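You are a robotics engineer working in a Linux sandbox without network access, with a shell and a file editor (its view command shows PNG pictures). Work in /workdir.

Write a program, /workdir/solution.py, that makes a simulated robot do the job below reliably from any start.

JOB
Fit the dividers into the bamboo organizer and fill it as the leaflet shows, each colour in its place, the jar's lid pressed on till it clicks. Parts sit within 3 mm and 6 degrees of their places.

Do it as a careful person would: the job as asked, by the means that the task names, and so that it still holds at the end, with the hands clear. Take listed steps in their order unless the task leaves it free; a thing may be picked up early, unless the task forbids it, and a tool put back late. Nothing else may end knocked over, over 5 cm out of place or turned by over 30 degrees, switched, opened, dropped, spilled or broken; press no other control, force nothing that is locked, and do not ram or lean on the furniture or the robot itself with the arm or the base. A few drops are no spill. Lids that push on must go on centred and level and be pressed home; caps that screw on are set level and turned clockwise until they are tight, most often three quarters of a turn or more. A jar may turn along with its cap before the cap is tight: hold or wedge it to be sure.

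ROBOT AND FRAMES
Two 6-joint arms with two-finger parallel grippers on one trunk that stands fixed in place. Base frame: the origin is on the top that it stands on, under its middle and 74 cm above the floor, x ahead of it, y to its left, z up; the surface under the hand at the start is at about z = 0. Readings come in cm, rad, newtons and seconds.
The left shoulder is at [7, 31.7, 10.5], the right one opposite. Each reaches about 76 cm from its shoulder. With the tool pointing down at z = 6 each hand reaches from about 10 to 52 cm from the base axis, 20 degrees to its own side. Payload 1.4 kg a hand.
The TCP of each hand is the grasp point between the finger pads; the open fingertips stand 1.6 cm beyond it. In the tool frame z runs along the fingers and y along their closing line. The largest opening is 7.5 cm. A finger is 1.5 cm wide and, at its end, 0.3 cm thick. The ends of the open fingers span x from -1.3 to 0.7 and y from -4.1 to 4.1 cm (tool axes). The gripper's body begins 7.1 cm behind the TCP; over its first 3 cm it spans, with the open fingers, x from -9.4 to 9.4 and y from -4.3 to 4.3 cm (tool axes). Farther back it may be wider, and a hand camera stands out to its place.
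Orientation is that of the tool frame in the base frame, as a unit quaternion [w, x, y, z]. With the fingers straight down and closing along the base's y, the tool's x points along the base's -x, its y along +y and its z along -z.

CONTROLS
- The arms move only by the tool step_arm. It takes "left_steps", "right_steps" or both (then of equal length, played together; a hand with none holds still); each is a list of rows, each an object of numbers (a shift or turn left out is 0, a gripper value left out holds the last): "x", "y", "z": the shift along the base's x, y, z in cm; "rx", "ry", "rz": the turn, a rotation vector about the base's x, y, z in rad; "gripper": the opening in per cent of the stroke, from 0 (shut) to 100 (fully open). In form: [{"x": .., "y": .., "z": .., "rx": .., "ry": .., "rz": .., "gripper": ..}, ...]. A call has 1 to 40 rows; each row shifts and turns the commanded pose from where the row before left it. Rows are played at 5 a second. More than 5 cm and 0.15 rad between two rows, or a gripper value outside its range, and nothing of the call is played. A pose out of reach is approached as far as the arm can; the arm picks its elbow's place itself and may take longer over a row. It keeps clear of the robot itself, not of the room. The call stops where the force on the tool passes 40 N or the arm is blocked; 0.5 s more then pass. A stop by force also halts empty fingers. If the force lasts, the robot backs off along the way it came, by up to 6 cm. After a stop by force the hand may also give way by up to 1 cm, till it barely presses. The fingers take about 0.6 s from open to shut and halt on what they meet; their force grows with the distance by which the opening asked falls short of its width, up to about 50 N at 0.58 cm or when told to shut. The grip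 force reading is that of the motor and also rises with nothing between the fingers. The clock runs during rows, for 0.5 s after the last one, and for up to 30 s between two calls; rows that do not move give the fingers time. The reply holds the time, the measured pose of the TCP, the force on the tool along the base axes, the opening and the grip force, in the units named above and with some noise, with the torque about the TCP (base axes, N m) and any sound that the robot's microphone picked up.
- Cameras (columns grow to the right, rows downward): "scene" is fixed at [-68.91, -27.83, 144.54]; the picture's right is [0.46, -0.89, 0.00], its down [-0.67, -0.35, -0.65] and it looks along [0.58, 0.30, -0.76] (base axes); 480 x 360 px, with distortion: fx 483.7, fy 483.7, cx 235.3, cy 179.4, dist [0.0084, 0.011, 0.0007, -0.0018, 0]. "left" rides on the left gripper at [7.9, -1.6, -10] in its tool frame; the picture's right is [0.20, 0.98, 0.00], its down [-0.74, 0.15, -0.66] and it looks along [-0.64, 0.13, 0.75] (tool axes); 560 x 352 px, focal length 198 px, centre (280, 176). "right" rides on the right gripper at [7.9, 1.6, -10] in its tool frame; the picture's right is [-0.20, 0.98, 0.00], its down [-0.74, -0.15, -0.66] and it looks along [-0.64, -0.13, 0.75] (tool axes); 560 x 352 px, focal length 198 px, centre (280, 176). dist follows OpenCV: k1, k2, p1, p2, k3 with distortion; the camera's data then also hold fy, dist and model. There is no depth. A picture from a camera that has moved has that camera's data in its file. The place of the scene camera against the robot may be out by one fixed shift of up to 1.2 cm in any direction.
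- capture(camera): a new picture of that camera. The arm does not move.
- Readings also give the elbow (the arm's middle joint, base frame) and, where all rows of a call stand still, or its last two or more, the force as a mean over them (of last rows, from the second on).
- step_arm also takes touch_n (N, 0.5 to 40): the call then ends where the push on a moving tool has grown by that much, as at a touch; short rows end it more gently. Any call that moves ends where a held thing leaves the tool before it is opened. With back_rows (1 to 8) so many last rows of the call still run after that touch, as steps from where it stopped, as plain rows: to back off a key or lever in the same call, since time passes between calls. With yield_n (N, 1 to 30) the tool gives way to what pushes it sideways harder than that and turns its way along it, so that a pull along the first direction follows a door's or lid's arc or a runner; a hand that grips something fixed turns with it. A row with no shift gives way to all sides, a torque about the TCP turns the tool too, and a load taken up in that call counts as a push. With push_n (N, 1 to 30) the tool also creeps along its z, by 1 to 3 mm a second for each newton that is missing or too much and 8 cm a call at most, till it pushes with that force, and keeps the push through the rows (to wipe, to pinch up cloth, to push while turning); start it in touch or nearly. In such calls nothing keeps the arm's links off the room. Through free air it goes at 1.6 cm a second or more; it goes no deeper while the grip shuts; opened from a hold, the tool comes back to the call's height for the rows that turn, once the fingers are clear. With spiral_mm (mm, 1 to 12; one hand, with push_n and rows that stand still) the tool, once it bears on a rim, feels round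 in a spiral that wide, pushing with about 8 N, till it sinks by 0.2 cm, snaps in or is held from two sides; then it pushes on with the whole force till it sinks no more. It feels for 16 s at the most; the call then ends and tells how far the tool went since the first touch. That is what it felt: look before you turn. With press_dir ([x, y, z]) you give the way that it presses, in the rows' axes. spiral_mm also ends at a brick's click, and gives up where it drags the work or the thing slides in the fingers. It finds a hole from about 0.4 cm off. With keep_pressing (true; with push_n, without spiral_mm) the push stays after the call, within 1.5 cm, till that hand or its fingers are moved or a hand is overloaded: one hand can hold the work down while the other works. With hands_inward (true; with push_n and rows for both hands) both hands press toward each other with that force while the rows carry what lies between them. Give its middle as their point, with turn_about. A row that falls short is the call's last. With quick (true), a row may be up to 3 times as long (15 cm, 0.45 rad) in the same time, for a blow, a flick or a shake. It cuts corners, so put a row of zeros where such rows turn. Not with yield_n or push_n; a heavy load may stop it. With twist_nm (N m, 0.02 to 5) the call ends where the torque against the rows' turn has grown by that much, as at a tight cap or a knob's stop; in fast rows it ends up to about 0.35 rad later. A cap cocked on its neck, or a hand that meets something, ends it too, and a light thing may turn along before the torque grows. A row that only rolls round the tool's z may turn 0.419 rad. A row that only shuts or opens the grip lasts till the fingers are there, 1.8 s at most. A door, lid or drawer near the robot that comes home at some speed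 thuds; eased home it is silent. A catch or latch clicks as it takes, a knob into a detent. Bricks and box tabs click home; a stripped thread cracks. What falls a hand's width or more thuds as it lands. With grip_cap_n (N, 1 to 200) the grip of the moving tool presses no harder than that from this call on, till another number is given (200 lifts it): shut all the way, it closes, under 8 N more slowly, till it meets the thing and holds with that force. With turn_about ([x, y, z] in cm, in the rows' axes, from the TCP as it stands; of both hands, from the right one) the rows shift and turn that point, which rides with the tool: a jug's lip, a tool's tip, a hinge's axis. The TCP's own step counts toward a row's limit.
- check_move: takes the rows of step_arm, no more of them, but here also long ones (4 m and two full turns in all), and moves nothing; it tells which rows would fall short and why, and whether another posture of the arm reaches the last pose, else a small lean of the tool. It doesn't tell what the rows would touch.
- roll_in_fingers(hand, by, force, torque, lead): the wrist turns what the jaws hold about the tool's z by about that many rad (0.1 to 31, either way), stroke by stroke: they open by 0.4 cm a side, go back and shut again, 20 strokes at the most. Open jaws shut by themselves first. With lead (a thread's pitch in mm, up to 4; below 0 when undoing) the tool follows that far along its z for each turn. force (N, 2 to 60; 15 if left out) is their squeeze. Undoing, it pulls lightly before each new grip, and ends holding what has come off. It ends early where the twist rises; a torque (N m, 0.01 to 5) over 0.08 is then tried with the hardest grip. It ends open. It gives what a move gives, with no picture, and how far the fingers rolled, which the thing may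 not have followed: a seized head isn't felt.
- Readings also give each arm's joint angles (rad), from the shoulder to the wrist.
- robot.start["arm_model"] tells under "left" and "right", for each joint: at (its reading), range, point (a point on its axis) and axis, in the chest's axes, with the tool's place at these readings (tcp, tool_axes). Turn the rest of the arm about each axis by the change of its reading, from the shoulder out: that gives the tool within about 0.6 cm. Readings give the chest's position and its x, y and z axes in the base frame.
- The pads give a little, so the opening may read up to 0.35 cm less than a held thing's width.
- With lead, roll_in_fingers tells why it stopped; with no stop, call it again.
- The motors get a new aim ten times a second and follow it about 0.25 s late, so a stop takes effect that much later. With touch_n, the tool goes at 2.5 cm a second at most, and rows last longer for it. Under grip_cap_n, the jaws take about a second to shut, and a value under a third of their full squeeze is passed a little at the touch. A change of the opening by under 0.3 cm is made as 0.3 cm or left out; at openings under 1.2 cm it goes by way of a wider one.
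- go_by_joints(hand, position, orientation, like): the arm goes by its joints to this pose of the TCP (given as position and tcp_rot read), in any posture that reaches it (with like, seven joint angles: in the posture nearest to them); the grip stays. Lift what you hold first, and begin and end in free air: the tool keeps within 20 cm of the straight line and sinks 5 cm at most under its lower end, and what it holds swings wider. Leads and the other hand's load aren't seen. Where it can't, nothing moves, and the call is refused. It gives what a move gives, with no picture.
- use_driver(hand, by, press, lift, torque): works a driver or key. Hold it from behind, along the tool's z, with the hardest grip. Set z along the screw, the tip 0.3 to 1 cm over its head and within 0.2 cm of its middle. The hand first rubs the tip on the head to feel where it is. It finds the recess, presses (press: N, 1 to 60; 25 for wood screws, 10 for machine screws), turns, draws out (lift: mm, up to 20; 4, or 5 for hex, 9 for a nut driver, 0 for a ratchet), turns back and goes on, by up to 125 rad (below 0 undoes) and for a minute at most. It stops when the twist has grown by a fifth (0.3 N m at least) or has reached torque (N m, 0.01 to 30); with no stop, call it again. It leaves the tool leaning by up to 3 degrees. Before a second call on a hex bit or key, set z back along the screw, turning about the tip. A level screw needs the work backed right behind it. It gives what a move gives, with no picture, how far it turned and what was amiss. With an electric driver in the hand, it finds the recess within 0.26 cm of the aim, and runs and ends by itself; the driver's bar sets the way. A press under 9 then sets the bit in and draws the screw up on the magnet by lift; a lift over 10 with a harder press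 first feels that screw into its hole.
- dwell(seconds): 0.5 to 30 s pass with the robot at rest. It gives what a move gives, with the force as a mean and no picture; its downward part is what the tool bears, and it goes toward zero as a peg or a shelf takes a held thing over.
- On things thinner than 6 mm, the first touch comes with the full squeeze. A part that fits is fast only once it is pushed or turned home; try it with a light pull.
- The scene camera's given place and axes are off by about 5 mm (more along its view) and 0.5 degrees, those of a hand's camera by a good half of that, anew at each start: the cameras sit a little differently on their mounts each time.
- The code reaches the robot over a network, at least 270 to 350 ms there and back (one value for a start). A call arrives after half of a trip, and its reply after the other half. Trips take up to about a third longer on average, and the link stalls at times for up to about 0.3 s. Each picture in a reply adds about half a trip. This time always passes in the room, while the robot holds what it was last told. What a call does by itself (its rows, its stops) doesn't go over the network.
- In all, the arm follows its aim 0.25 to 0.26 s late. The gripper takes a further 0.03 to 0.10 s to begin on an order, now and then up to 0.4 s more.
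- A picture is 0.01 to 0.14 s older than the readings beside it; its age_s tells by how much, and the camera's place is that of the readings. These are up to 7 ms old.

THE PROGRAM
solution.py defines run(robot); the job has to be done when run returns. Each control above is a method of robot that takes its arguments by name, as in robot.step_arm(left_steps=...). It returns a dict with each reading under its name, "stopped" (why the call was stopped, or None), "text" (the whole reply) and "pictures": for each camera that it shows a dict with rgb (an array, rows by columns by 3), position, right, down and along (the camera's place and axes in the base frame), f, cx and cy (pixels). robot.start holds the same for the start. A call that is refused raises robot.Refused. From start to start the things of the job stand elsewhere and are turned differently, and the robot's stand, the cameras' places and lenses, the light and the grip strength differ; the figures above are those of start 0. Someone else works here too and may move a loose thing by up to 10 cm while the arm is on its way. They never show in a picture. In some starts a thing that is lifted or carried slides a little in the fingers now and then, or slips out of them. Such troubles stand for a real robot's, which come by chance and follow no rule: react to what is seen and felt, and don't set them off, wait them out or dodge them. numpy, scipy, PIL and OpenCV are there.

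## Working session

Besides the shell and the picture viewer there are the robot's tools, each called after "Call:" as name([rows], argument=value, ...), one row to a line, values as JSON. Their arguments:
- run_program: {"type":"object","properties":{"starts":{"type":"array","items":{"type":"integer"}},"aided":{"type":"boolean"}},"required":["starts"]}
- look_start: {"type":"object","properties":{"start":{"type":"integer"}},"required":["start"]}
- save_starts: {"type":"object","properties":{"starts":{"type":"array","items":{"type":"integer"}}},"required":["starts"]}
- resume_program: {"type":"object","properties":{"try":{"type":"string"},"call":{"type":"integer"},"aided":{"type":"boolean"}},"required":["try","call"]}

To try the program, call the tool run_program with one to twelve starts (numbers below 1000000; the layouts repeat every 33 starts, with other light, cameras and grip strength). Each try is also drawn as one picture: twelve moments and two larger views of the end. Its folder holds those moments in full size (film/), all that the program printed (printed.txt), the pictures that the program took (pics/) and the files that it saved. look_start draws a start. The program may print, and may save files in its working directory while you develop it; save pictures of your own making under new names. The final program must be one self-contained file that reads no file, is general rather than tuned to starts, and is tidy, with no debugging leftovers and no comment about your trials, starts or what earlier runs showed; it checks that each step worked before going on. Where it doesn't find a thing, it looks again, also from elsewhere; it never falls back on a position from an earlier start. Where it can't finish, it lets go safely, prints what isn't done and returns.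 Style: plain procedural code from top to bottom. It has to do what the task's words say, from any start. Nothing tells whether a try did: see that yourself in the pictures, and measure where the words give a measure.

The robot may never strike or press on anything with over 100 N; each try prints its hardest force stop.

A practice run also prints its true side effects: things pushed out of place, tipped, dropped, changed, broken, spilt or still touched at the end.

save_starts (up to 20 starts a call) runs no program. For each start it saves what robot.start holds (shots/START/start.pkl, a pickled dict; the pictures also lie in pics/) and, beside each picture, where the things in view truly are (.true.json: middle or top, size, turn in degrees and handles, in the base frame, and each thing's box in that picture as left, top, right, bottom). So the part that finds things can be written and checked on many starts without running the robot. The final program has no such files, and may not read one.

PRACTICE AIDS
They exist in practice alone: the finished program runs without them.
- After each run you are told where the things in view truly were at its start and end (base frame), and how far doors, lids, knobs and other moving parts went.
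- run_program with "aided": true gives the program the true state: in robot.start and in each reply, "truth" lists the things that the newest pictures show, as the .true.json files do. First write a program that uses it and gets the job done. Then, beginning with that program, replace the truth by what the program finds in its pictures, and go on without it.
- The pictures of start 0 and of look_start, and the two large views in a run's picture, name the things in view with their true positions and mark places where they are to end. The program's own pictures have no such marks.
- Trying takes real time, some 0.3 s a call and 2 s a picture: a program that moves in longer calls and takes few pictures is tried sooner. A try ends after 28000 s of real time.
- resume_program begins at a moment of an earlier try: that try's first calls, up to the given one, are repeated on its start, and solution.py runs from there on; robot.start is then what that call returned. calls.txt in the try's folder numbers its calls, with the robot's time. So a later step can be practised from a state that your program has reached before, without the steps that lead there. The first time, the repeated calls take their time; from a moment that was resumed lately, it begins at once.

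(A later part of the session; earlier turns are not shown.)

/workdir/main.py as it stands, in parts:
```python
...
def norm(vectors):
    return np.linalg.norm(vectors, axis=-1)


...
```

View /workdir/runs/048_start121/film.png

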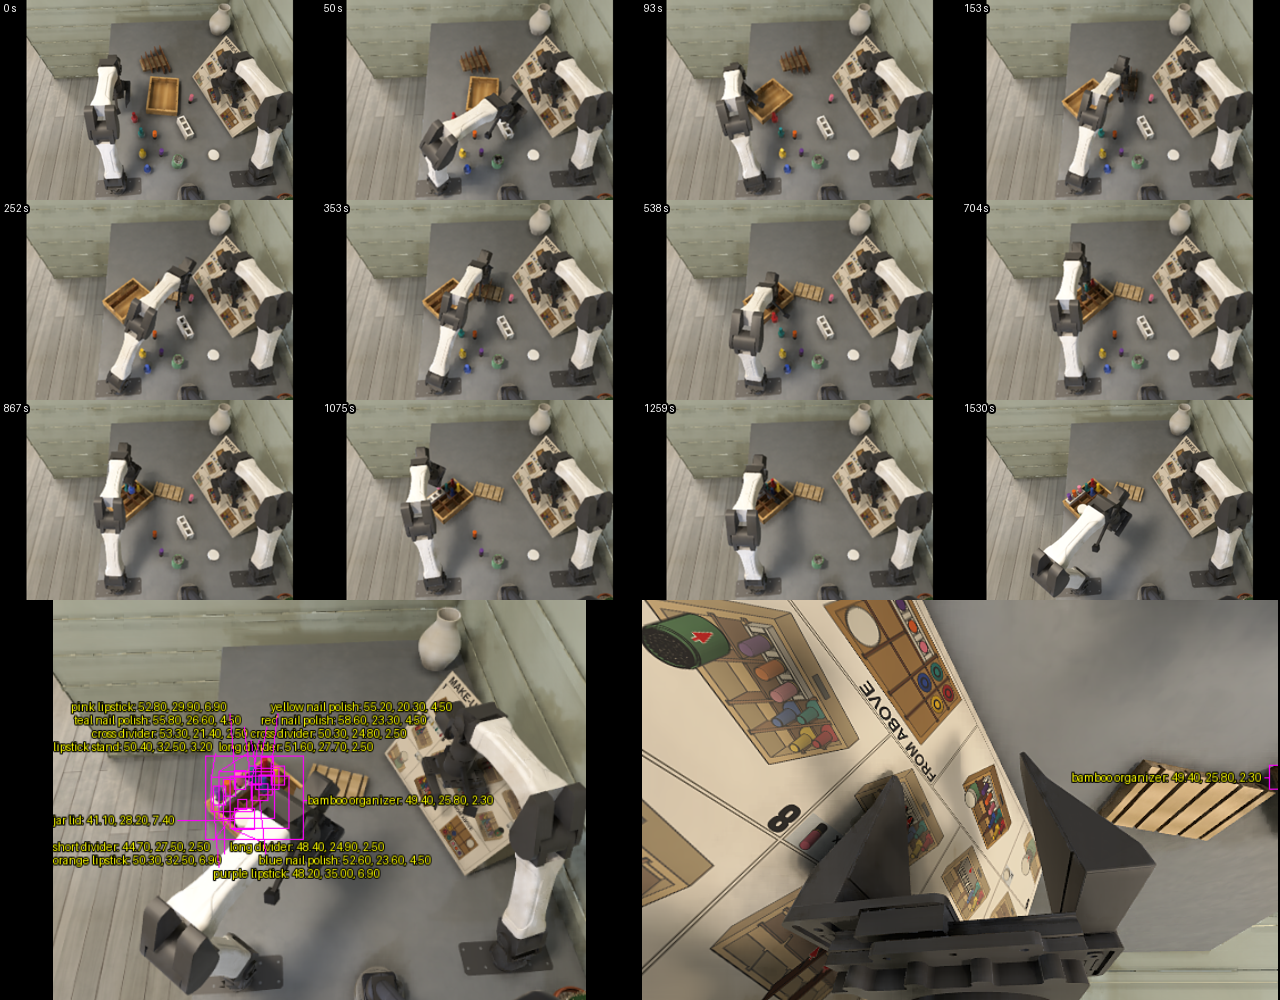

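```bash
cd /workdir; cat > tools/endcheck.py <<'E'
"""Rows: start, then x y z yaw for organizer, long, long, cross, cross, short, red, teal, yellow, blue, stand, pink, orange, purple, jar, lid (yaw only for the first six and the stand)."""
import sys, numpy as np
names='org long long cross cross short red teal yellow blue stand pink orange purple jar lid'.split()
seats=[(0,0,2.3),(0,1.4,2.5),(0,-3.0,2.5),(-1.4,0,2.5),(-5.8,0,2.5),(4.4,2.4,2.5),(-8,-5.2,4.5),(-3.6,-5.2,4.5),(-8,-.8,4.5),(-3.6,-.8,4.5),(4.4,-5.2,3.2),(1,-5.2,6.9),(4.4,-5.2,6.9),(7.8,-5.2,6.9),(7.3,4.4,4.0),(7.3,4.4,7.4)]
for line in open(sys.argv[1]):
    if not line.strip(): continue
    s,*items=line.split(';'); v=[list(map(float,i.split())) for i in items]; assert len(v)==16,(s,len(v))
    a=np.radians(v[0][3]); R=np.array([[np.cos(a),np.sin(a)],[-np.sin(a),np.cos(a)]])
    out=[]
    for n,p,q in list(zip(names,v,seats))[1:]:
        d=np.r_[R@(np.array(p[:2])-v[0][:2])-q[:2],p[2]-q[2]]
        t=abs((p[3]-v[0][3]+45)%90-45) if len(p)>3 else 0
        out.append((np.linalg.norm(d),n,t))
    print(s,'worst',' '.join(f'{n} {e:.2f}' for e,n,t in sorted(out)[::-1][:4]),'| turn',max(t for _,_,t in out))
E
cat > runs/ends.txt <<'E'
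120;38.2 26.6 2.3 163;37.7 25.3 2.5 163;39.0 29.5 2.5 163;39.5 26.2 2.5 -107;43.7 25.0 2.5 -107;33.2 25.6 2.5 -107;47.4 29.4 4.5;43.0 30.6 4.5;46.0 25.1 4.5;41.9 26.4 4.5;35.5 32.9 3.2 -17;38.7 31.9 6.9;35.4 32.9 6.9;32.3 33.8 6.9;29.9 24.4 4.0;29.9 24.4 7.4
121;49.4 25.8 2.3 132;48.4 24.9 2.5 132;51.6 27.7 2.5 132;50.3 24.8 2.5 -138;53.3 21.4 2.5 -138;44.7 27.5 2.5 -138;58.6 23.3 4.5;55.8 26.6 4.5;55.2 20.3 4.5;52.6 23.6 4.5;50.4 32.5 3.2 133;52.8 29.9 6.9;50.3 32.5 6.9;48.2 35.0 6.9;41.1 28.2 4.0;41.1 28.2 7.4
122;36.3 25.8 2.3 160;35.8 24.5 2.5 160;37.4 28.6 2.5 160;37.6 25.3 2.5 -110;41.8 23.8 2.5 -110;31.4 25.1 2.5 -110;45.6 28.0 4.5;41.5 29.5 4.5;44.1 23.8 4.5;39.9 25.3 4.5;34.1 32.1 3.2 -20;37.2 30.9 6.9;34.0 32.1 6.9;30.9 33.4 6.9;27.9 24.1 4.0;27.9 24.1 7.4
123;39.3 22.2 2.3 154;38.6 21.0 2.5 154;40.6 24.9 2.5 154;40.6 21.7 2.5 -116;44.5 19.7 2.5 -116;34.3 22.0 2.5 -116;48.7 23.3 4.5;44.9 25.2 4.5;46.9 19.3 4.5;42.9 21.3 4.5;37.7 28.7 3.2 154;40.6 27.2 6.9;37.6 28.8 6.9;34.6 30.2 6.9;30.9 21.5 4.0;30.9 21.5 7.4
124;38.9 29.5 2.3 166;38.6 28.2 2.5 166;39.6 32.4 2.5 166;40.3 29.2 2.5 -104;44.6 28.1 2.5 -104;34.1 28.3 2.5 -103;47.9 32.6 4.5;43.7 33.8 4.5;46.9 28.4 4.5;42.5 29.4 4.5;35.8 35.7 3.2 -14;39.1 34.9 6.9;35.7 35.6 6.9;32.5 36.5 6.9;30.7 27.1 4.0;30.7 27.1 7.4
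125;39.3 26.6 2.3 163;38.9 25.3 2.5 163;40.2 29.5 2.5 163;40.6 26.1 2.5 -107;44.8 24.8 2.5 -107;34.4 25.6 2.5 -107;48.4 29.2 4.5;44.3 30.6 4.5;47.2 25.0 4.5;42.9 26.4 4.5;36.5 32.9 3.2 163;39.9 31.9 6.9;36.6 32.9 6.9;33.4 33.9 6.9;31.1 24.6 4.0;31.1 24.6 7.4
E
python3 tools/endcheck.py runs/ends.txt; grep -h -v -E "check_move$|step_arm$|capture$" runs/048_*/calls.txt | head
```

```text
120 worst teal 0.18 red 0.17 lid 0.13 jar 0.13 | turn 0.0
121 worst pink 0.24 blue 0.21 yellow 0.17 purple 0.17 | turn 1.0
122 worst stand 0.18 purple 0.16 pink 0.14 orange 0.11 | turn 0.0
123 worst pink 0.14 teal 0.13 stand 0.13 yellow 0.13 | turn 0.0
124 worst orange 0.19 pink 0.14 teal 0.13 stand 0.13 | turn 1.0
125 worst stand 0.12 blue 0.12 cross 0.11 lid 0.10 | turn 0.0
```

Call:
run_program(starts=[126,127,128,134,135,136], aided=false)

```text
start 126: the program ran to its end; ended at 1467 s after 985 calls; force stops 0; side effects: none; picture: runs/049_start126/film.png
truly, at the start (base frame, cm): bamboo organizer middle [41.8, 24.1, 2.3], turned -141.0 degrees; long divider middle [66.6, 43.6, 2.5], turned -112.0 degrees; long divider middle [63.4, 44.8, 2.5], turned -112.0 degrees; cross divider middle [60.3, 46.1, 2.5], turned -112.0 degrees; cross divider middle [57.1, 47.4, 2.5], turned -112.0 degrees; short divider middle [54.0, 48.6, 2.5], turned -112.0 degrees; red nail polish middle [22.7, 33.1, 4.0], turned -167.0 degrees; teal nail polish middle [16.1, 24.3, 4.0], turned -113.0 degrees; yellow nail polish middle [16.8, -1.5, 4.0], turned -125.0 degrees; blue nail polish middle [7.1, 16.7, 4.0], turned -118.0 degrees; lipstick stand middle [30.4, 7.1, 2.7], turned -126.0 degrees; pink lipstick middle [24.8, 19.4, 3.6], turned -111.0 degrees; orange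 lipstick middle [22.7, 9.1, 3.6], turned -145.0 degrees; purple lipstick middle [11.3, 11.9, 3.6], turned -111.0 degrees; cotton swab jar middle [32.1, -2.9, 3.5], turned -129.0 degrees; jar lid middle [25.0, -8.5, 0.7], turned -108.0 degrees
truly, at the end (base frame, cm): bamboo organizer middle [40.2, 24.1, 2.3], turned 157.0 degrees; long divider middle [39.6, 22.9, 2.5], turned 157.0 degrees; long divider middle [41.4, 26.9, 2.5], turned 157.0 degrees; cross divider middle [41.5, 23.7, 2.5], turned -113.0 degrees; cross divider middle [45.6, 21.9, 2.5], turned -113.0 degrees; short divider middle [35.2, 23.8, 2.5], turned -113.0 degrees; red nail polish middle [49.7, 25.7, 4.5], turned 168.0 degrees; teal nail polish middle [45.5, 27.5, 4.5], turned 116.0 degrees; yellow nail polish middle [47.9, 21.6, 4.5], turned -74.0 degrees; blue nail polish middle [43.7, 23.5, 4.5], turned -80.0 degrees; lipstick stand middle [38.1, 30.7, 3.2], turned -24.0 degrees; pink lipstick middle [41.2, 29.4, 6.9], turned -115.0 degrees; orange lipstick middle [38.1, 30.7, 6.9], turned -142.0 degrees; purple lipstick middle [35.0, 32.0, 6.9], turned -93.0 degrees; cotton swab jar middle [31.6, 23.1, 4.0], turned -120.0 degrees; jar lid middle [31.6, 23.1, 7.4], turned -101.0 degrees
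All parts are in place.

start 127: the program ran to its end; ended at 1433 s after 912 calls; force stops 0; side effects: none; picture: runs/049_start127/film.png
truly, at the start (base frame, cm): bamboo organizer middle [38.5, 22.8, 2.3], turned -135.0 degrees; long divider middle [63.9, 32.9, 2.5], turned -139.0 degrees; long divider middle [61.7, 35.4, 2.5], turned -139.0 degrees; cross divider middle [59.4, 38.0, 2.5], turned -139.0 degrees; cross divider middle [57.2, 40.6, 2.5], turned -139.0 degrees; short divider middle [55.0, 43.1, 2.5], turned -139.0 degrees; red nail polish middle [19.1, 23.6, 4.0], turned -160.0 degrees; teal nail polish middle [11.7, 21.9, 4.0], turned -127.0 degrees; yellow nail polish middle [14.5, 15.3, 4.0], turned -145.0 degrees; blue nail polish middle [9.8, 8.1, 4.0], turned -171.0 degrees; lipstick stand middle [32.9, 2.0, 2.7], turned -149.0 degrees; pink lipstick middle [26.5, 14.9, 3.6], turned -100.0 degrees; orange lipstick middle [23.4, 10.3, 3.6], turned -141.0 degrees; purple lipstick middle [21.9, 5.5, 3.6], turned -101.0 degrees; cotton swab jar middle [13.7, -3.3, 3.5], turned -149.0 degrees; jar lid middle [25.8, -8.1, 0.7], turned -106.0 degrees
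truly, at the end (base frame, cm): bamboo organizer middle [35.7, 29.0, 2.3], turned 163.0 degrees; long divider middle [35.3, 27.6, 2.5], turned 163.0 degrees; long divider middle [36.5, 31.9, 2.5], turned 164.0 degrees; cross divider middle [37.0, 28.5, 2.5], turned -107.0 degrees; cross divider middle [41.2, 27.3, 2.5], turned -107.0 degrees; short divider middle [30.7, 27.9, 2.5], turned -107.0 degrees; red nail polish middle [44.8, 31.6, 4.5], turned -148.0 degrees; teal nail polish middle [40.6, 33.0, 4.5], turned -117.0 degrees; yellow nail polish middle [43.5, 27.5, 4.5], turned -138.0 degrees; blue nail polish middle [39.3, 28.7, 4.5], turned -119.0 degrees; lipstick stand middle [32.8, 35.2, 3.2], turned 164.0 degrees; pink lipstick middle [36.1, 34.4, 6.9], turned -76.0 degrees; orange lipstick middle [32.9, 35.3, 6.9], turned -87.0 degrees; purple lipstick middle [29.6, 36.2, 6.9], turned -71.0 degrees; cotton swab jar middle [27.4, 26.9, 4.0], turned -130.0 degrees; jar lid middle [27.4, 26.9, 7.4], turned -94.0 degrees
All parts are in place.

start 128: the program ran to its end; ended at 1218 s after 806 calls; force stops 0; side effects: none; picture: runs/049_start128/film.png
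truly, at the start (base frame, cm): bamboo organizer middle [37.7, 24.5, 2.3], turned -127.0 degrees; long divider middle [57.4, 43.4, 2.5], turned -112.0 degrees; long divider middle [54.2, 44.7, 2.5], turned -112.0 degrees; cross divider middle [51.1, 45.9, 2.5], turned -112.0 degrees; cross divider middle [47.9, 47.2, 2.5], turned -112.0 degrees; short divider middle [44.8, 48.5, 2.5], turned -112.0 degrees; red nail polish middle [20.4, 18.5, 4.0], turned -151.0 degrees; teal nail polish middle [14.0, 20.2, 4.0], turned -125.0 degrees; yellow nail polish middle [6.7, 12.8, 4.0], turned -159.0 degrees; blue nail polish middle [10.5, 4.6, 4.0], turned -148.0 degrees; lipstick stand middle [28.2, 4.6, 2.7], turned -128.0 degrees; pink lipstick middle [27.5, 11.3, 3.6], turned -135.0 degrees; orange lipstick middle [22.6, 13.8, 3.6], turned -119.0 degrees; purple lipstick middle [37.6, 5.8, 3.6], turned -158.0 degrees; cotton swab jar middle [32.0, -2.5, 3.5], turned -133.0 degrees; jar lid middle [30.0, -11.8, 0.7], turned -161.0 degrees
truly, at the end (base frame, cm): bamboo organizer middle [37.3, 23.8, 2.3], turned 171.0 degrees; long divider middle [37.1, 22.4, 2.5], turned 171.0 degrees; long divider middle [37.8, 26.7, 2.5], turned 171.0 degrees; cross divider middle [38.7, 23.6, 2.5], turned -99.0 degrees; cross divider middle [43.1, 22.8, 2.5], turned -99.0 degrees; short divider middle [32.6, 22.1, 2.5], turned -99.0 degrees; red nail polish middle [46.0, 27.7, 4.5], turned -156.0 degrees; teal nail polish middle [41.7, 28.5, 4.5], turned -117.0 degrees; yellow nail polish middle [45.4, 23.3, 4.5], turned -104.0 degrees; blue nail polish middle [41.2, 24.0, 4.5], turned -147.0 degrees; lipstick stand middle [33.8, 29.6, 3.2], turned -9.0 degrees; pink lipstick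 middle [37.3, 29.0, 6.9], turned -113.0 degrees; orange lipstick middle [33.8, 29.6, 6.9], turned -116.0 degrees; purple lipstick middle [30.5, 30.1, 6.9], turned -156.0 degrees; cotton swab jar middle [29.5, 20.7, 4.0], turned -126.0 degrees; jar lid middle [29.5, 20.7, 7.4], turned -158.0 degrees
All parts are in place.

start 134: the program ran to its end; ended at 1562 s after 1078 calls; force stops 0; side effects: none; picture: runs/049_start134/film.png
truly, at the start (base frame, cm): bamboo organizer middle [49.8, 7.1, 2.3], turned -171.0 degrees; long divider middle [75.2, 5.8, 2.5], turned -157.0 degrees; long divider middle [73.8, 8.9, 2.5], turned -157.0 degrees; cross divider middle [72.5, 12.0, 2.5], turned -157.0 degrees; cross divider middle [71.2, 15.2, 2.5], turned -157.0 degrees; short divider middle [69.9, 18.3, 2.5], turned -157.0 degrees; red nail polish middle [45.0, 22.2, 4.0], turned 173.0 degrees; teal nail polish middle [32.1, 14.7, 4.0], turned 151.0 degrees; yellow nail polish middle [17.9, 16.7, 4.0], turned -179.0 degrees; blue nail polish middle [9.7, 13.8, 4.0], turned -180.0 degrees; lipstick stand middle [28.6, -5.5, 2.7], turned -170.0 degrees; pink lipstick middle [32.3, 1.1, 3.6], turned -171.0 degrees; orange lipstick middle [41.6, -5.2, 3.6], turned 180.0 degrees; purple lipstick middle [26.2, 0.4, 3.6], turned -175.0 degrees; cotton swab jar middle [15.3, 2.6, 3.5], turned 172.0 degrees; jar lid middle [14.4, -7.9, 0.7], turned -170.0 degrees
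truly, at the end (base frame, cm): bamboo organizer middle [46.2, 7.2, 2.3], turned 121.0 degrees; long divider middle [45.0, 6.5, 2.5], turned 121.0 degrees; long divider middle [48.8, 8.8, 2.5], turned 121.0 degrees; cross divider middle [46.9, 6.0, 2.5], turned -148.0 degrees; cross divider middle [49.2, 2.3, 2.5], turned -148.0 degrees; short divider middle [41.8, 9.8, 2.5], turned -148.0 degrees; red nail polish middle [54.7, 3.1, 4.5], turned 151.0 degrees; teal nail polish middle [52.4, 7.0, 4.5], turned 130.0 degrees; yellow nail polish middle [51.1, 0.9, 4.5], turned 173.0 degrees; blue nail polish middle [48.8, 4.6, 4.5], turned -175.0 degrees; lipstick stand middle [48.3, 13.7, 3.2], turned 122.0 degrees; pink lipstick middle [50.2, 10.8, 6.9], turned -147.0 degrees; orange lipstick middle [48.3, 13.7, 6.9], turned 116.0 degrees; purple lipstick middle [46.6, 16.5, 6.9], turned -161.0 degrees; cotton swab jar middle [38.5, 11.2, 4.0], turned -179.0 degrees; jar lid middle [38.5, 11.2, 7.4], turned -132.0 degrees
All parts are in place.

start 135: the program ran to its end; ended at 1604 s after 1076 calls; force stops 0; side effects: none; picture: runs/049_start135/film.png
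truly, at the start (base frame, cm): bamboo organizer middle [49.1, 4.0, 2.3], turned 175.0 degrees; long divider middle [75.1, 8.8, 2.5], turned 158.0 degrees; long divider middle [76.4, 12.0, 2.5], turned 158.0 degrees; cross divider middle [77.6, 15.1, 2.5], turned 158.0 degrees; cross divider middle [78.9, 18.3, 2.5], turned 158.0 degrees; short divider middle [80.1, 21.4, 2.5], turned 158.0 degrees; red nail polish middle [38.7, 20.6, 4.0], turned 166.0 degrees; teal nail polish middle [29.8, 13.6, 4.0], turned 172.0 degrees; yellow nail polish middle [20.6, 14.2, 4.0], turned 153.0 degrees; blue nail polish middle [19.0, 8.7, 4.0], turned -179.0 degrees; lipstick stand middle [29.7, -2.5, 2.7], turned 160.0 degrees; pink lipstick middle [34.0, 4.3, 3.6], turned 173.0 degrees; orange lipstick middle [26.5, 8.8, 3.6], turned -178.0 degrees; purple lipstick middle [20.5, 1.8, 3.6], turned -179.0 degrees; cotton swab jar middle [14.3, 2.3, 3.5], turned -169.0 degrees; jar lid middle [22.4, -13.1, 0.7], turned -179.0 degrees
truly, at the end (base frame, cm): bamboo organizer middle [44.6, 7.2, 2.3], turned 116.0 degrees; long divider middle [43.3, 6.6, 2.5], turned 116.0 degrees; long divider middle [47.3, 8.5, 2.5], turned 116.0 degrees; cross divider middle [45.2, 5.9, 2.5], turned -154.0 degrees; cross divider middle [47.1, 2.0, 2.5], turned -154.0 degrees; short divider middle [40.5, 10.1, 2.5], turned -154.0 degrees; red nail polish middle [52.7, 2.3, 4.5], turned 165.0 degrees; teal nail polish middle [50.8, 6.2, 4.5], turned 161.0 degrees; yellow nail polish middle [48.7, 0.3, 4.5], turned 120.0 degrees; blue nail polish middle [46.8, 4.2, 4.5], turned -174.0 degrees; lipstick stand middle [47.3, 13.4, 3.2], turned 116.0 degrees; pink lipstick middle [48.9, 10.3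, 6.9], turned 172.0 degrees; orange lipstick middle [47.3, 13.5, 6.9], turned 156.0 degrees; purple lipstick middle [45.8, 16.6, 6.9], turned 174.0 degrees; cotton swab jar middle [37.4, 11.9, 4.0], turned -154.0 degrees; jar lid middle [37.4, 11.9, 7.4], turned -164.0 degrees
All parts are in place.

start 136: the program ran to its end; ended at 1471 s after 1013 calls; force stops 0; side effects: none; picture: runs/049_start136/film.png
truly, at the start (base frame, cm): bamboo organizer middle [45.5, 9.2, 2.3], turned 173.0 degrees; long divider middle [73.6, -1.6, 2.5], turned 175.0 degrees; long divider middle [73.9, 1.8, 2.5], turned 175.0 degrees; cross divider middle [74.1, 5.1, 2.5], turned 175.0 degrees; cross divider middle [74.4, 8.5, 2.5], turned 175.0 degrees; short divider middle [74.7, 11.9, 2.5], turned 175.0 degrees; red nail polish middle [34.9, 27.2, 4.0], turned 178.0 degrees; teal nail polish middle [28.5, 25.1, 4.0], turned -154.0 degrees; yellow nail polish middle [20.5, 23.9, 4.0], turned -143.0 degrees; blue nail polish middle [13.3, 15.8, 4.0], turned -178.0 degrees; lipstick stand middle [25.7, 3.4, 2.7], turned -176.0 degrees; pink lipstick middle [28.9, 18.9, 3.6], turned -158.0 degrees; cotton swab jar middle [7.6, 8.9, 3.5], turned -158.0 degrees; jar lid middle [22.8, -7.7, 0.7], turned -164.0 degrees; leaflet middle [54.9, -19.4, 13.3], turned 172.0 degrees; divider rack middle [74.1, 5.1, 0.9], turned 175.0 degrees
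truly, at the end (base frame, cm): bamboo organizer middle [39.4, 8.2, 2.3], turned 124.0 degrees; long divider middle [38.3, 7.4, 2.5], turned 124.0 degrees; long divider middle [41.9, 9.9, 2.5], turned 124.0 degrees; cross divider middle [40.1, 7.0, 2.5], turned -146.0 degrees; cross divider middle [42.6, 3.4, 2.5], turned -146.0 degrees; short divider middle [35.0, 10.5, 2.5], turned -146.0 degrees; red nail polish middle [48.1, 4.5, 4.5], turned 178.0 degrees; teal nail polish middle [45.7, 8.2, 4.5], turned -159.0 degrees; yellow nail polish middle [44.5, 2.0, 4.5], turned -173.0 degrees; blue nail polish middle [42.1, 5.7, 4.5], turned 166.0 degrees; lipstick stand middle [41.2, 14.7, 3.2], turned 124.0 degrees; pink lipstick middle [43.0, 11.9, 6.9], turned -157.0 degrees; orange lipstick middle [41.2, 14.7, 6.9], turned -169.0 degrees; purple lipstick middle [39.3, 17.5, 6.9], turned 121.0 degrees; cotton swab jar middle [31.6, 11.9, 4.0], turned -149.0 degrees; jar lid middle [31.6, 11.9, 7.4], turned -162.0 degrees
All parts are in place.
```

```bash
cd /workdir; cat >> runs/ends.txt <<'E'
126;40.2 24.1 2.3 157;39.6 22.9 2.5 157;41.4 26.9 2.5 157;41.5 23.7 2.5 -113;45.6 21.9 2.5 -113;35.2 23.8 2.5 -113;49.7 25.7 4.5;45.5 27.5 4.5;47.9 21.6 4.5;43.7 23.5 4.5;38.1 30.7 3.2 -24;41.2 29.4 6.9;38.1 30.7 6.9;35.0 32.0 6.9;31.6 23.1 4.0;31.6 23.1 7.4
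127;35.7 29.0 2.3 163;35.3 27.6 2.5 163;36.5 31.9 2.5 164;37.0 28.5 2.5 -107;41.2 27.3 2.5 -107;30.7 27.9 2.5 -107;44.8 31.6 4.5;40.6 33.0 4.5;43.5 27.5 4.5;39.3 28.7 4.5;32.8 35.2 3.2 164;36.1 34.4 6.9;32.9 35.3 6.9;29.6 36.2 6.9;27.4 26.9 4.0;27.4 26.9 7.4
128;37.3 23.8 2.3 171;37.1 22.4 2.5 171;37.8 26.7 2.5 171;38.7 23.6 2.5 -99;43.1 22.8 2.5 -99;32.6 22.1 2.5 -99;46.0 27.7 4.5;41.7 28.5 4.5;45.4 23.3 4.5;41.2 24.0 4.5;33.8 29.6 3.2 -9;37.3 29.0 6.9;33.8 29.6 6.9;30.5 30.1 6.9;29.5 20.7 4.0;29.5 20.7 7.4
134;46.2 7.2 2.3 121;45.0 6.5 2.5 121;48.8 8.8 2.5 121;46.9 6.0 2.5 -148;49.2 2.3 2.5 -148;41.8 9.8 2.5 -148;54.7 3.1 4.5;52.4 7.0 4.5;51.1 0.9 4.5;48.8 4.6 4.5;48.3 13.7 3.2 122;50.2 10.8 6.9;48.3 13.7 6.9;46.6 16.5 6.9;38.5 11.2 4.0;38.5 11.2 7.4
135;44.6 7.2 2.3 116;43.3 6.6 2.5 116;47.3 8.5 2.5 116;45.2 5.9 2.5 -154;47.1 2.0 2.5 -154;40.5 10.1 2.5 -154;52.7 2.3 4.5;50.8 6.2 4.5;48.7 0.3 4.5;46.8 4.2 4.5;47.3 13.4 3.2 116;48.9 10.3 6.9;47.3 13.5 6.9;45.8 16.6 6.9;37.4 11.9 4.0;37.4 11.9 7.4
136;39.4 8.2 2.3 124;38.3 7.4 2.5 124;41.9 9.9 2.5 124;40.1 7.0 2.5 -146;42.6 3.4 2.5 -146;35.0 10.5 2.5 -146;48.1 4.5 4.5;45.7 8.2 4.5;44.5 2.0 4.5;42.1 5.7 4.5;41.2 14.7 3.2 124;43.0 11.9 6.9;41.2 14.7 6.9;39.3 17.5 6.9;31.6 11.9 4.0;31.6 11.9 7.4
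E
python3 tools/endcheck.py runs/ends.txt
```

```text
120 worst teal 0.18 red 0.17 lid 0.13 jar 0.13 | turn 0.0
121 worst pink 0.24 blue 0.21 yellow 0.17 purple 0.17 | turn 1.0
122 worst stand 0.18 purple 0.16 pink 0.14 orange 0.11 | turn 0.0
123 worst pink 0.14 teal 0.13 stand 0.13 yellow 0.13 | turn 0.0
124 worst orange 0.19 pink 0.14 teal 0.13 stand 0.13 | turn 1.0
125 worst stand 0.12 blue 0.12 cross 0.11 lid 0.10 | turn 0.0
126 worst lid 0.26 jar 0.26 short 0.19 pink 0.17 | turn 1.0
127 worst stand 0.22 pink 0.21 purple 0.17 short 0.13 | turn 1.0
128 worst blue 0.22 pink 0.20 lid 0.14 jar 0.14 | turn 0.0
134 worst teal 0.24 yellow 0.17 lid 0.17 jar 0.17 | turn 1.0
135 worst blue 0.15 yellow 0.14 purple 0.12 pink 0.10 | turn 0.0
136 worst pink 0.16 lid 0.13 jar 0.13 cross 0.09 | turn 0.0
```

View /workdir/runs/049_start135/film.png

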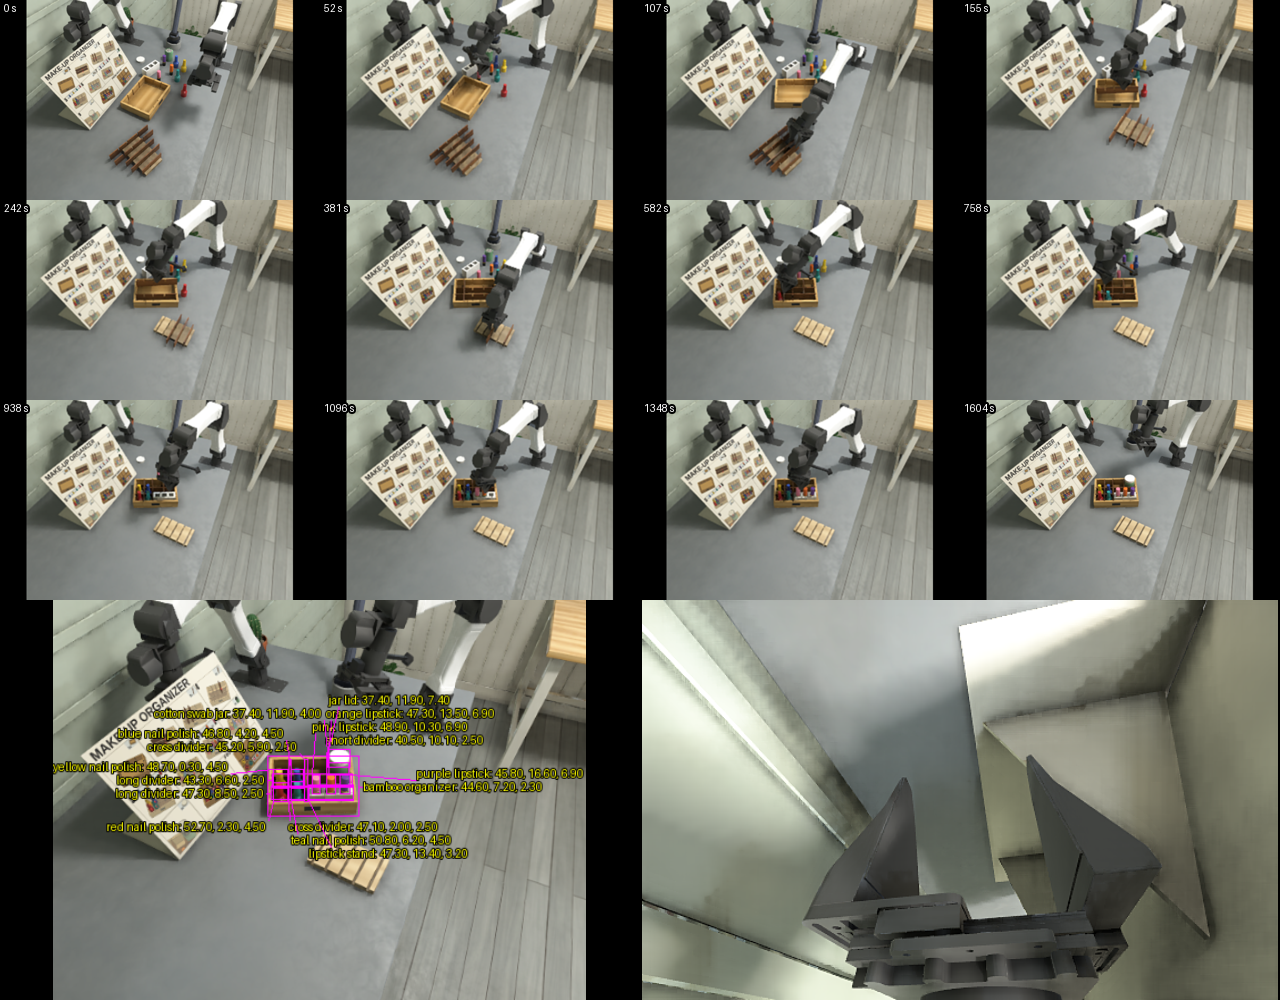

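```bash
cd /workdir; cp final.py final_049.py; cat tools/fake.py; echo ------; cat tools/devrun.py; echo ------; cat tools/full_dev.py; echo -----; cat tools/x_resume.py; echo ----; cat tools/ed.py; ls tools
```

```text
from lab import *
import os
ALL=pickle.load(open('/workdir/tools/layouts.pkl','rb'))
class Fake:
    def __init__(s,start): s.start=start; s.T=read_pose(start); s.op=7.5; s.t=0; s.n=0
    def step_arm(s,left_steps,**k):
        s.n+=1
        for r in left_steps:
            st=np.array([r.get(a,0) for a in('x','y','z','rx','ry','rz')]); assert norm(st[:3])<5 and norm(st[3:])<0.15,st
            s.T=shifted(s.T,st); s.t+=.2
            if 'gripper' in r: s.op=r['gripper']*.075 or s.width
        return dict(left_position=s.T[:3,3],left_tcp_rot=np.roll(Rotation.from_matrix(s.T[:3,:3]).as_quat(),1),left_opening=s.op,left_contact_force=[0,0,0],left_gripper_force=0,stopped=None,text='click',t=s.t)
    def check_move(s,**k): return {'text':'every row is in reach'}
def setup(n,noise=0,seed=0):
    start=pickle.load(open(f'/workdir/shots/{n}/start.pkl','rb')); T=ALL[n]; rng=np.random.default_rng(seed)
    start_estimates(start); S.robot=Fake(start); S.aim=S.reading; S.held=None; S.heard=''
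    for k in LOOSE_THINGS+['leaflet']:
        e=rng.normal(size=3)*noise*(4 if k=='leaflet' else 1)
        set_frame(k,None,T[k]@pose(e[0],e[1],0,e[2]*.02),EXACT); S.known.append(k)
    S.known+=DIVIDERS; S.table=known_table()
M.look=lambda *a:SimpleNamespace(seen=set(S.known))
oc=M.close_on
def co(name,width,*a): S.robot.width=width; oc(name,width,*a)
M.close_on=co
def pol(T):
    o=T[:2,3]-ARM_BASE; az=np.arctan2(o[1],o[0]); return 'r%.0f az%.0f h%.0f'%(norm(o),az/DEG,wrap(yaw_of(T)+np.pi-az)/DEG)
def tilt(G): return np.arctan2(G[:2,2]@-G[:2,0],-G[2,2]*norm(G[:2,0]))/DEG
msg=[]
def tr(k,name,a,b):
    if k=='grip': msg.append('%s%.1f'%(name[:2],a))
    if k=='handle': msg.append('[%s %d/%d c%.0f t%.0f]'%(name[:3],*a,tilt(b)))
M.TRACE=tr
def state(): return {k:place_of(k) for k in S.known if k not in DIVIDERS or 1}
if __name__=='__main__':
  ims=[]
  for n in map(int,sys.argv[1:]) if sys.argv[1:] else range(33):
    setup(n,float(os.environ.get('N',0)),int(os.environ.get('SEED',0))); msg.clear(); t0=time.time()
    try:
        travel(around(27,0,17,.4))
        M.arrange()
        for k,c in (('organizer',cost_of_filling),('rack',cost_of_emptying)): msg.append(pol(place_of(k))+' c%.0f'%c(place_of(k)[None])[0])
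        ims.append(topview(state(),2.2,label=str(n),extra=[(carry(ALL[n][k],SHAPES[k].middle+SHAPES[k].half*np.array([[1,1,0],[1,-1,0],[-1,-1,0],[-1,1,0]])),(0,255,0)) for k in('organizer','rack')]))
        for k in PARTS:
            try: choose_grip(k)
            except Trouble: msg.append('!way '+k); M.make_way_for(k); msg.append(pol(place_of('organizer'))); choose_grip(k)
            set_frame(k,PARTS[k].home,PARTS[k].place,EXACT)
    except Trouble as e: msg.append('!!! '+str(e))
    print(n,' '.join(m for m in msg if m[0]=='[' or m[0]=='!' or ' ' in m or float(m[2:])>4),'%.0fs'%(time.time()-t0),flush=True)
  cv2.imwrite('/workdir/v/a.png',sheet(ims,7))
------
"""dev harness: counts calls, logs to log.txt, stores snapshots"""
import sys,pickle,os,time,traceback,copy; sys.path.insert(0,'/workdir'); sys.path.insert(0,'/workdir/tools')
os.environ['OMP_NUM_THREADS']='1'
import main as M
from main import *
np.set_printoptions(precision=2,suppress=True,linewidth=200)
D=SimpleNamespace(n=0,looks=0,truth=None,t0=time.time())
def log(*a):
    with open('log.txt','a') as f: print('%4d'%D.n,*a,file=f)
def snapshot():
    return {k:v for k,v in vars(S).items() if k not in('robot','reply')}|{'reply':{k:v for k,v in S.reply.items() if k!='pictures'},'calls':D.n,'looks':D.looks}
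def save(tag): pickle.dump(snapshot(),open(f'snap_{tag}.pkl','wb')); log('SNAP',tag)
def restore(path):
    d=pickle.load(open(path,'rb')); D.n=d.pop('calls'); D.looks=d.pop('looks'); vars(S).update(d)
class Wrap:
    def __init__(s,r): s.r=r; s.start=r.start; s.Refused=r.Refused
    def step_arm(s,**k):
        D.n+=1; r=s.r.step_arm(**k)
        if r['stopped']: log('STOP',r['stopped'])
        if 'heard' in r['text']: log('SOUND',r.get('heard'))
        return r
    def check_move(s,**k):
        D.n+=1; r=s.r.check_move(**k)
        if 'every row' not in r['text']: log('check',r['text'][28:110])
        return r
    def capture(s,**k):
        D.n+=1; r=s.r.capture(**k); D.truth=r.get('truth'); D.looks+=1
        if D.truth: watch(D.truth)
        if k['camera']=='left':
            d=snapshot(); d['covariance']=d['covariance']; p=dict(r['pictures']['left'])
            pickle.dump((d,p,D.truth),open('look_%04d.pkl'%D.n,'wb'))
        return r
def pol(T):
    o=T[:2,3]-ARM_BASE; az=np.arctan2(o[1],o[0]); return 'r%.0f az%.0f h%.0f'%(norm(o),az/DEG,wrap(yaw_of(T)+np.pi-az)/DEG)
def tilt(G): return np.arctan2(G[:2,2]@-G[:2,0],-G[2,2]*norm(G[:2,0]))/DEG
def trace(k,name,a,b):
    if k=='grip': log('grip',name,'cost %.1f'%a,b[:3,3],'tilt %.0f'%tilt(b))
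    elif k=='handle': log('handle',name,np.array(a),b[:3,3],'tilt %.0f'%tilt(b))
    elif k=='way': log('way',name,a,pol(b[0]),'->',pol(b[-1]))
    elif k in('over','start','started'): log(k,name,deg(a),b)
    elif k=='snap': log('RESULT',name,a); save(name.replace(' ','_'))
    elif k=='flip': log('flip',np.array(name))
    elif k in SHAPES or k=='fingers': pass
    elif k=='follow':
        if a and a.share<0.6: log('weak',name,'%.2f len %d'%(a.share,a.length))
    elif k=='found':
        if a[:3,3].any(): log('FOUND',name,a[:3,3],'->',place_of(name)[:3,3])
    elif k=='located': log(k,name,a[:3,3],'axis',a[:3,2],np.array(b).ravel())
    elif k=='middle': log(k,name,a,b)
    elif k=='press': log(k,'%.2f'%a,b)
    elif k=='sits': log('SITS',name,deg(a),'LOST' if b else '')
    elif k=='trouble': log('TROUBLE',name,a,'at',[f.name for f in traceback.extract_tb(a.__traceback__)][1:])
    else: log(k,name,a,b)
M.TRACE=trace
def begin(robot,snap=None):
    S.robot=Wrap(robot)
    if snap: restore(snap)
    else: start_estimates(robot.start)
def deg(t): return np.r_[t[:3],t[3:]/DEG]
def status(name):
    log('  off',deg(off_seat(name)),'lag',difference(S.aim,S.reading)[:3],'F',np.array(S.reply['left_contact_force']),'op %.2f'%S.opening,'inhand',deg(to_twist(inverse(D.grip)@relative(name,'hand'))) if S.held else '')
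def begin_at(robot,run,call,closely=()):
    """resume right after the capture of a look"""
    d,p,tr=pickle.load(open(f'/workdir/runs/{run}/look_{call:04d}.pkl','rb')); D.n=d.pop('calls'); D.looks=d.pop('looks'); vars(S).update(d)
    S.robot=SimpleNamespace(capture=lambda camera:{'pictures':{'left':p}}); look(*closely); S.robot=Wrap(robot)

NAMES={'organizer':'bamboo organizer','stand':'lipstick stand','jar':'cotton swab jar','lid':'jar lid'}
def true_name(n): return NAMES.get(n) or (' '.join(n.split()[-2:]).replace('polish','nail polish'))
D.seen={}; D.hand=None
def watch(truth):
    """log true disturbances: things that moved on the table, parts that slid in the fingers"""
    for t in truth:
        n=t['name']
        if 'divider' in n or 'centre' not in t: continue
        c=np.array(t['centre']); old=D.seen.get(n); D.seen[n]=(c,t['tilt'])
        mine=[k for k in SHAPES if true_name(k)==n]
        if old and not(mine and S.frames[mine[0]].parent) and (norm(c-old[0])>0.7 or abs(t['tilt']-old[1])>10): log('TRUE moved',n,old[0],'->',c,'tilt',t['tilt'])
    if S.held in PARTS and S.frames[S.held].parent=='hand':
        n=S.held; c=(place_of(n)@pose(z=SHAPES[n].half[2]))[:3,3]; ts=[t for t in truth if t['name']==true_name(n)]
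        if ts:
            t=min(ts,key=lambda t:norm(t['centre']-c)); e=t['centre']-c; et=t['tilt']-np.arccos(min(1,place_of(n)[2,2]))/DEG
            if abs(e[2])>0.35 or abs(et)>4: log('TRUE inhand',n,e,'tilt',t['tilt'],'(%.0f)'%et,'op',S.opening)

def final(robot):
    tr=(robot.capture(camera='scene').get('truth') or [])
    o=[t for t in tr if t['name']=='bamboo organizer']
    if not o: return
    O=pose(*o[0]['centre'][:2],0,o[0]['yaw']*DEG); out=[]
    for n,p in PARTS.items():
        P=O@(p.place if p.home=='organizer' else PARTS[p.home].place@p.place); c=carry(P,SHAPES[n].middle)[0]
        ts=[t for t in tr if t['name']==true_name(n)]
        if not ts: out.append(n[:3]+':?'); continue
        t=min(ts,key=lambda t:norm(t['centre']-c)); e=t['centre']-c
        if norm(e[:2])>0.19 or abs(e[2])>0.7 or t['tilt']>3: out.append('%s:%.2f/%.1f/%.0f'%(n[:3],norm(e[:2]),e[2],t['tilt']))
    log('FINAL',*out)
------
import sys; sys.path.insert(0,'/workdir/tools')
from devrun import *
def run(robot):
    try: M.run(Wrap(robot)); save('end'); final(robot)
    except Exception: log('CRASH',traceback.format_exc()); print('CRASH')
    log('time',time.time()-D.t0)
-----
import sys; sys.path.insert(0,'/workdir/tools')
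from devrun import *
RUN,CALL,FIRST='043_start84',643,'stand'
def run(robot):
    begin_at(robot,RUN,CALL,[FIRST]); S.held=None
    todo=[*DIVIDERS, *POLISHES, *['stand', *LIPSTICKS] * 2, 'jar', 'lid', 'jar']
    try:
        for name in todo[todo.index(FIRST):]:
            ok=see_to(name); log('RESULT',name,ok)
            if not ok: break
        leave(); final(robot)
    except Exception: log('CRASH',traceback.format_exc()); print('CRASH')
----
def sub(p,old,new,count=1):
    p='/workdir/src/'+p.removesuffix('.py')+'.py'; s=open(p).read(); assert s.count(old)>=1,('NOT FOUND',old[:60]); assert count!=1 or s.count(old)==1,('MANY',old[:60]); open(p,'w').write(s.replace(old,new))
def fn(p,name,new):
    """replace a top-level function"""
    import re
    p='/workdir/src/'+p.removesuffix('.py')+'.py'; s=open(p).read(); m=re.search(r'^def %s\(.*?(?=^\S|\Z)'%name,s[:],re.S|re.M)
    a=s.index('def %s('%name); b=re.search(r'\n\n\n(?=\S)',s[a:]); b=a+b.start()+1 if b else len(s)
    open(p,'w').write(s[:a]+new.strip('\n')+'\n'+s[b:] if new.strip() else s[:a]+s[b+2:])
__pycache__
acc.py
arranged.pkl
bad.pkl
bias.py
bias2.py
body.py
body2.py
body3.py
body4.py
body5.py
bstat.py
cal1.py
cal2.py
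cal3.py
cal4.py
cal5.py
cal6.py
col.py
colstat.py
det.py
dev.py
devrun.py
drift.py
dstat.py
ed.py
endcheck.py
fake.py
fing.py
full_dev.py
geo0.py
hist.py
hstat.py
inhand.py
kin.py
lab.py
lay.py
layouts.pkl
leaf.py
leaf2.py
lf.py
lip.py
log.txt
map.py
mont.py
over.py
probe_fit.py
prof.py
prof2.py
ray0.py
ray1.py
ray2.py
rel.py
relv.py
resurvey.py
see.py
shapeopt.py
shares.py
slack.py
stc.py
stm.py
sumlog.py
t1.py
t2.py
tilts.py
top.py
why.py
x_arr.py
x_carry.py
x_clamp.py
x_div.py
x_drop.py
x_ins.py
x_ins2.py
x_ins3.py
x_leaf.py
x_leaf2.py
x_leaf3.py
x_level.py
x_loc.py
x_move.py
x_move2.py
x_resume.py
x_shift.py
x_sum.py
zoom.py
```

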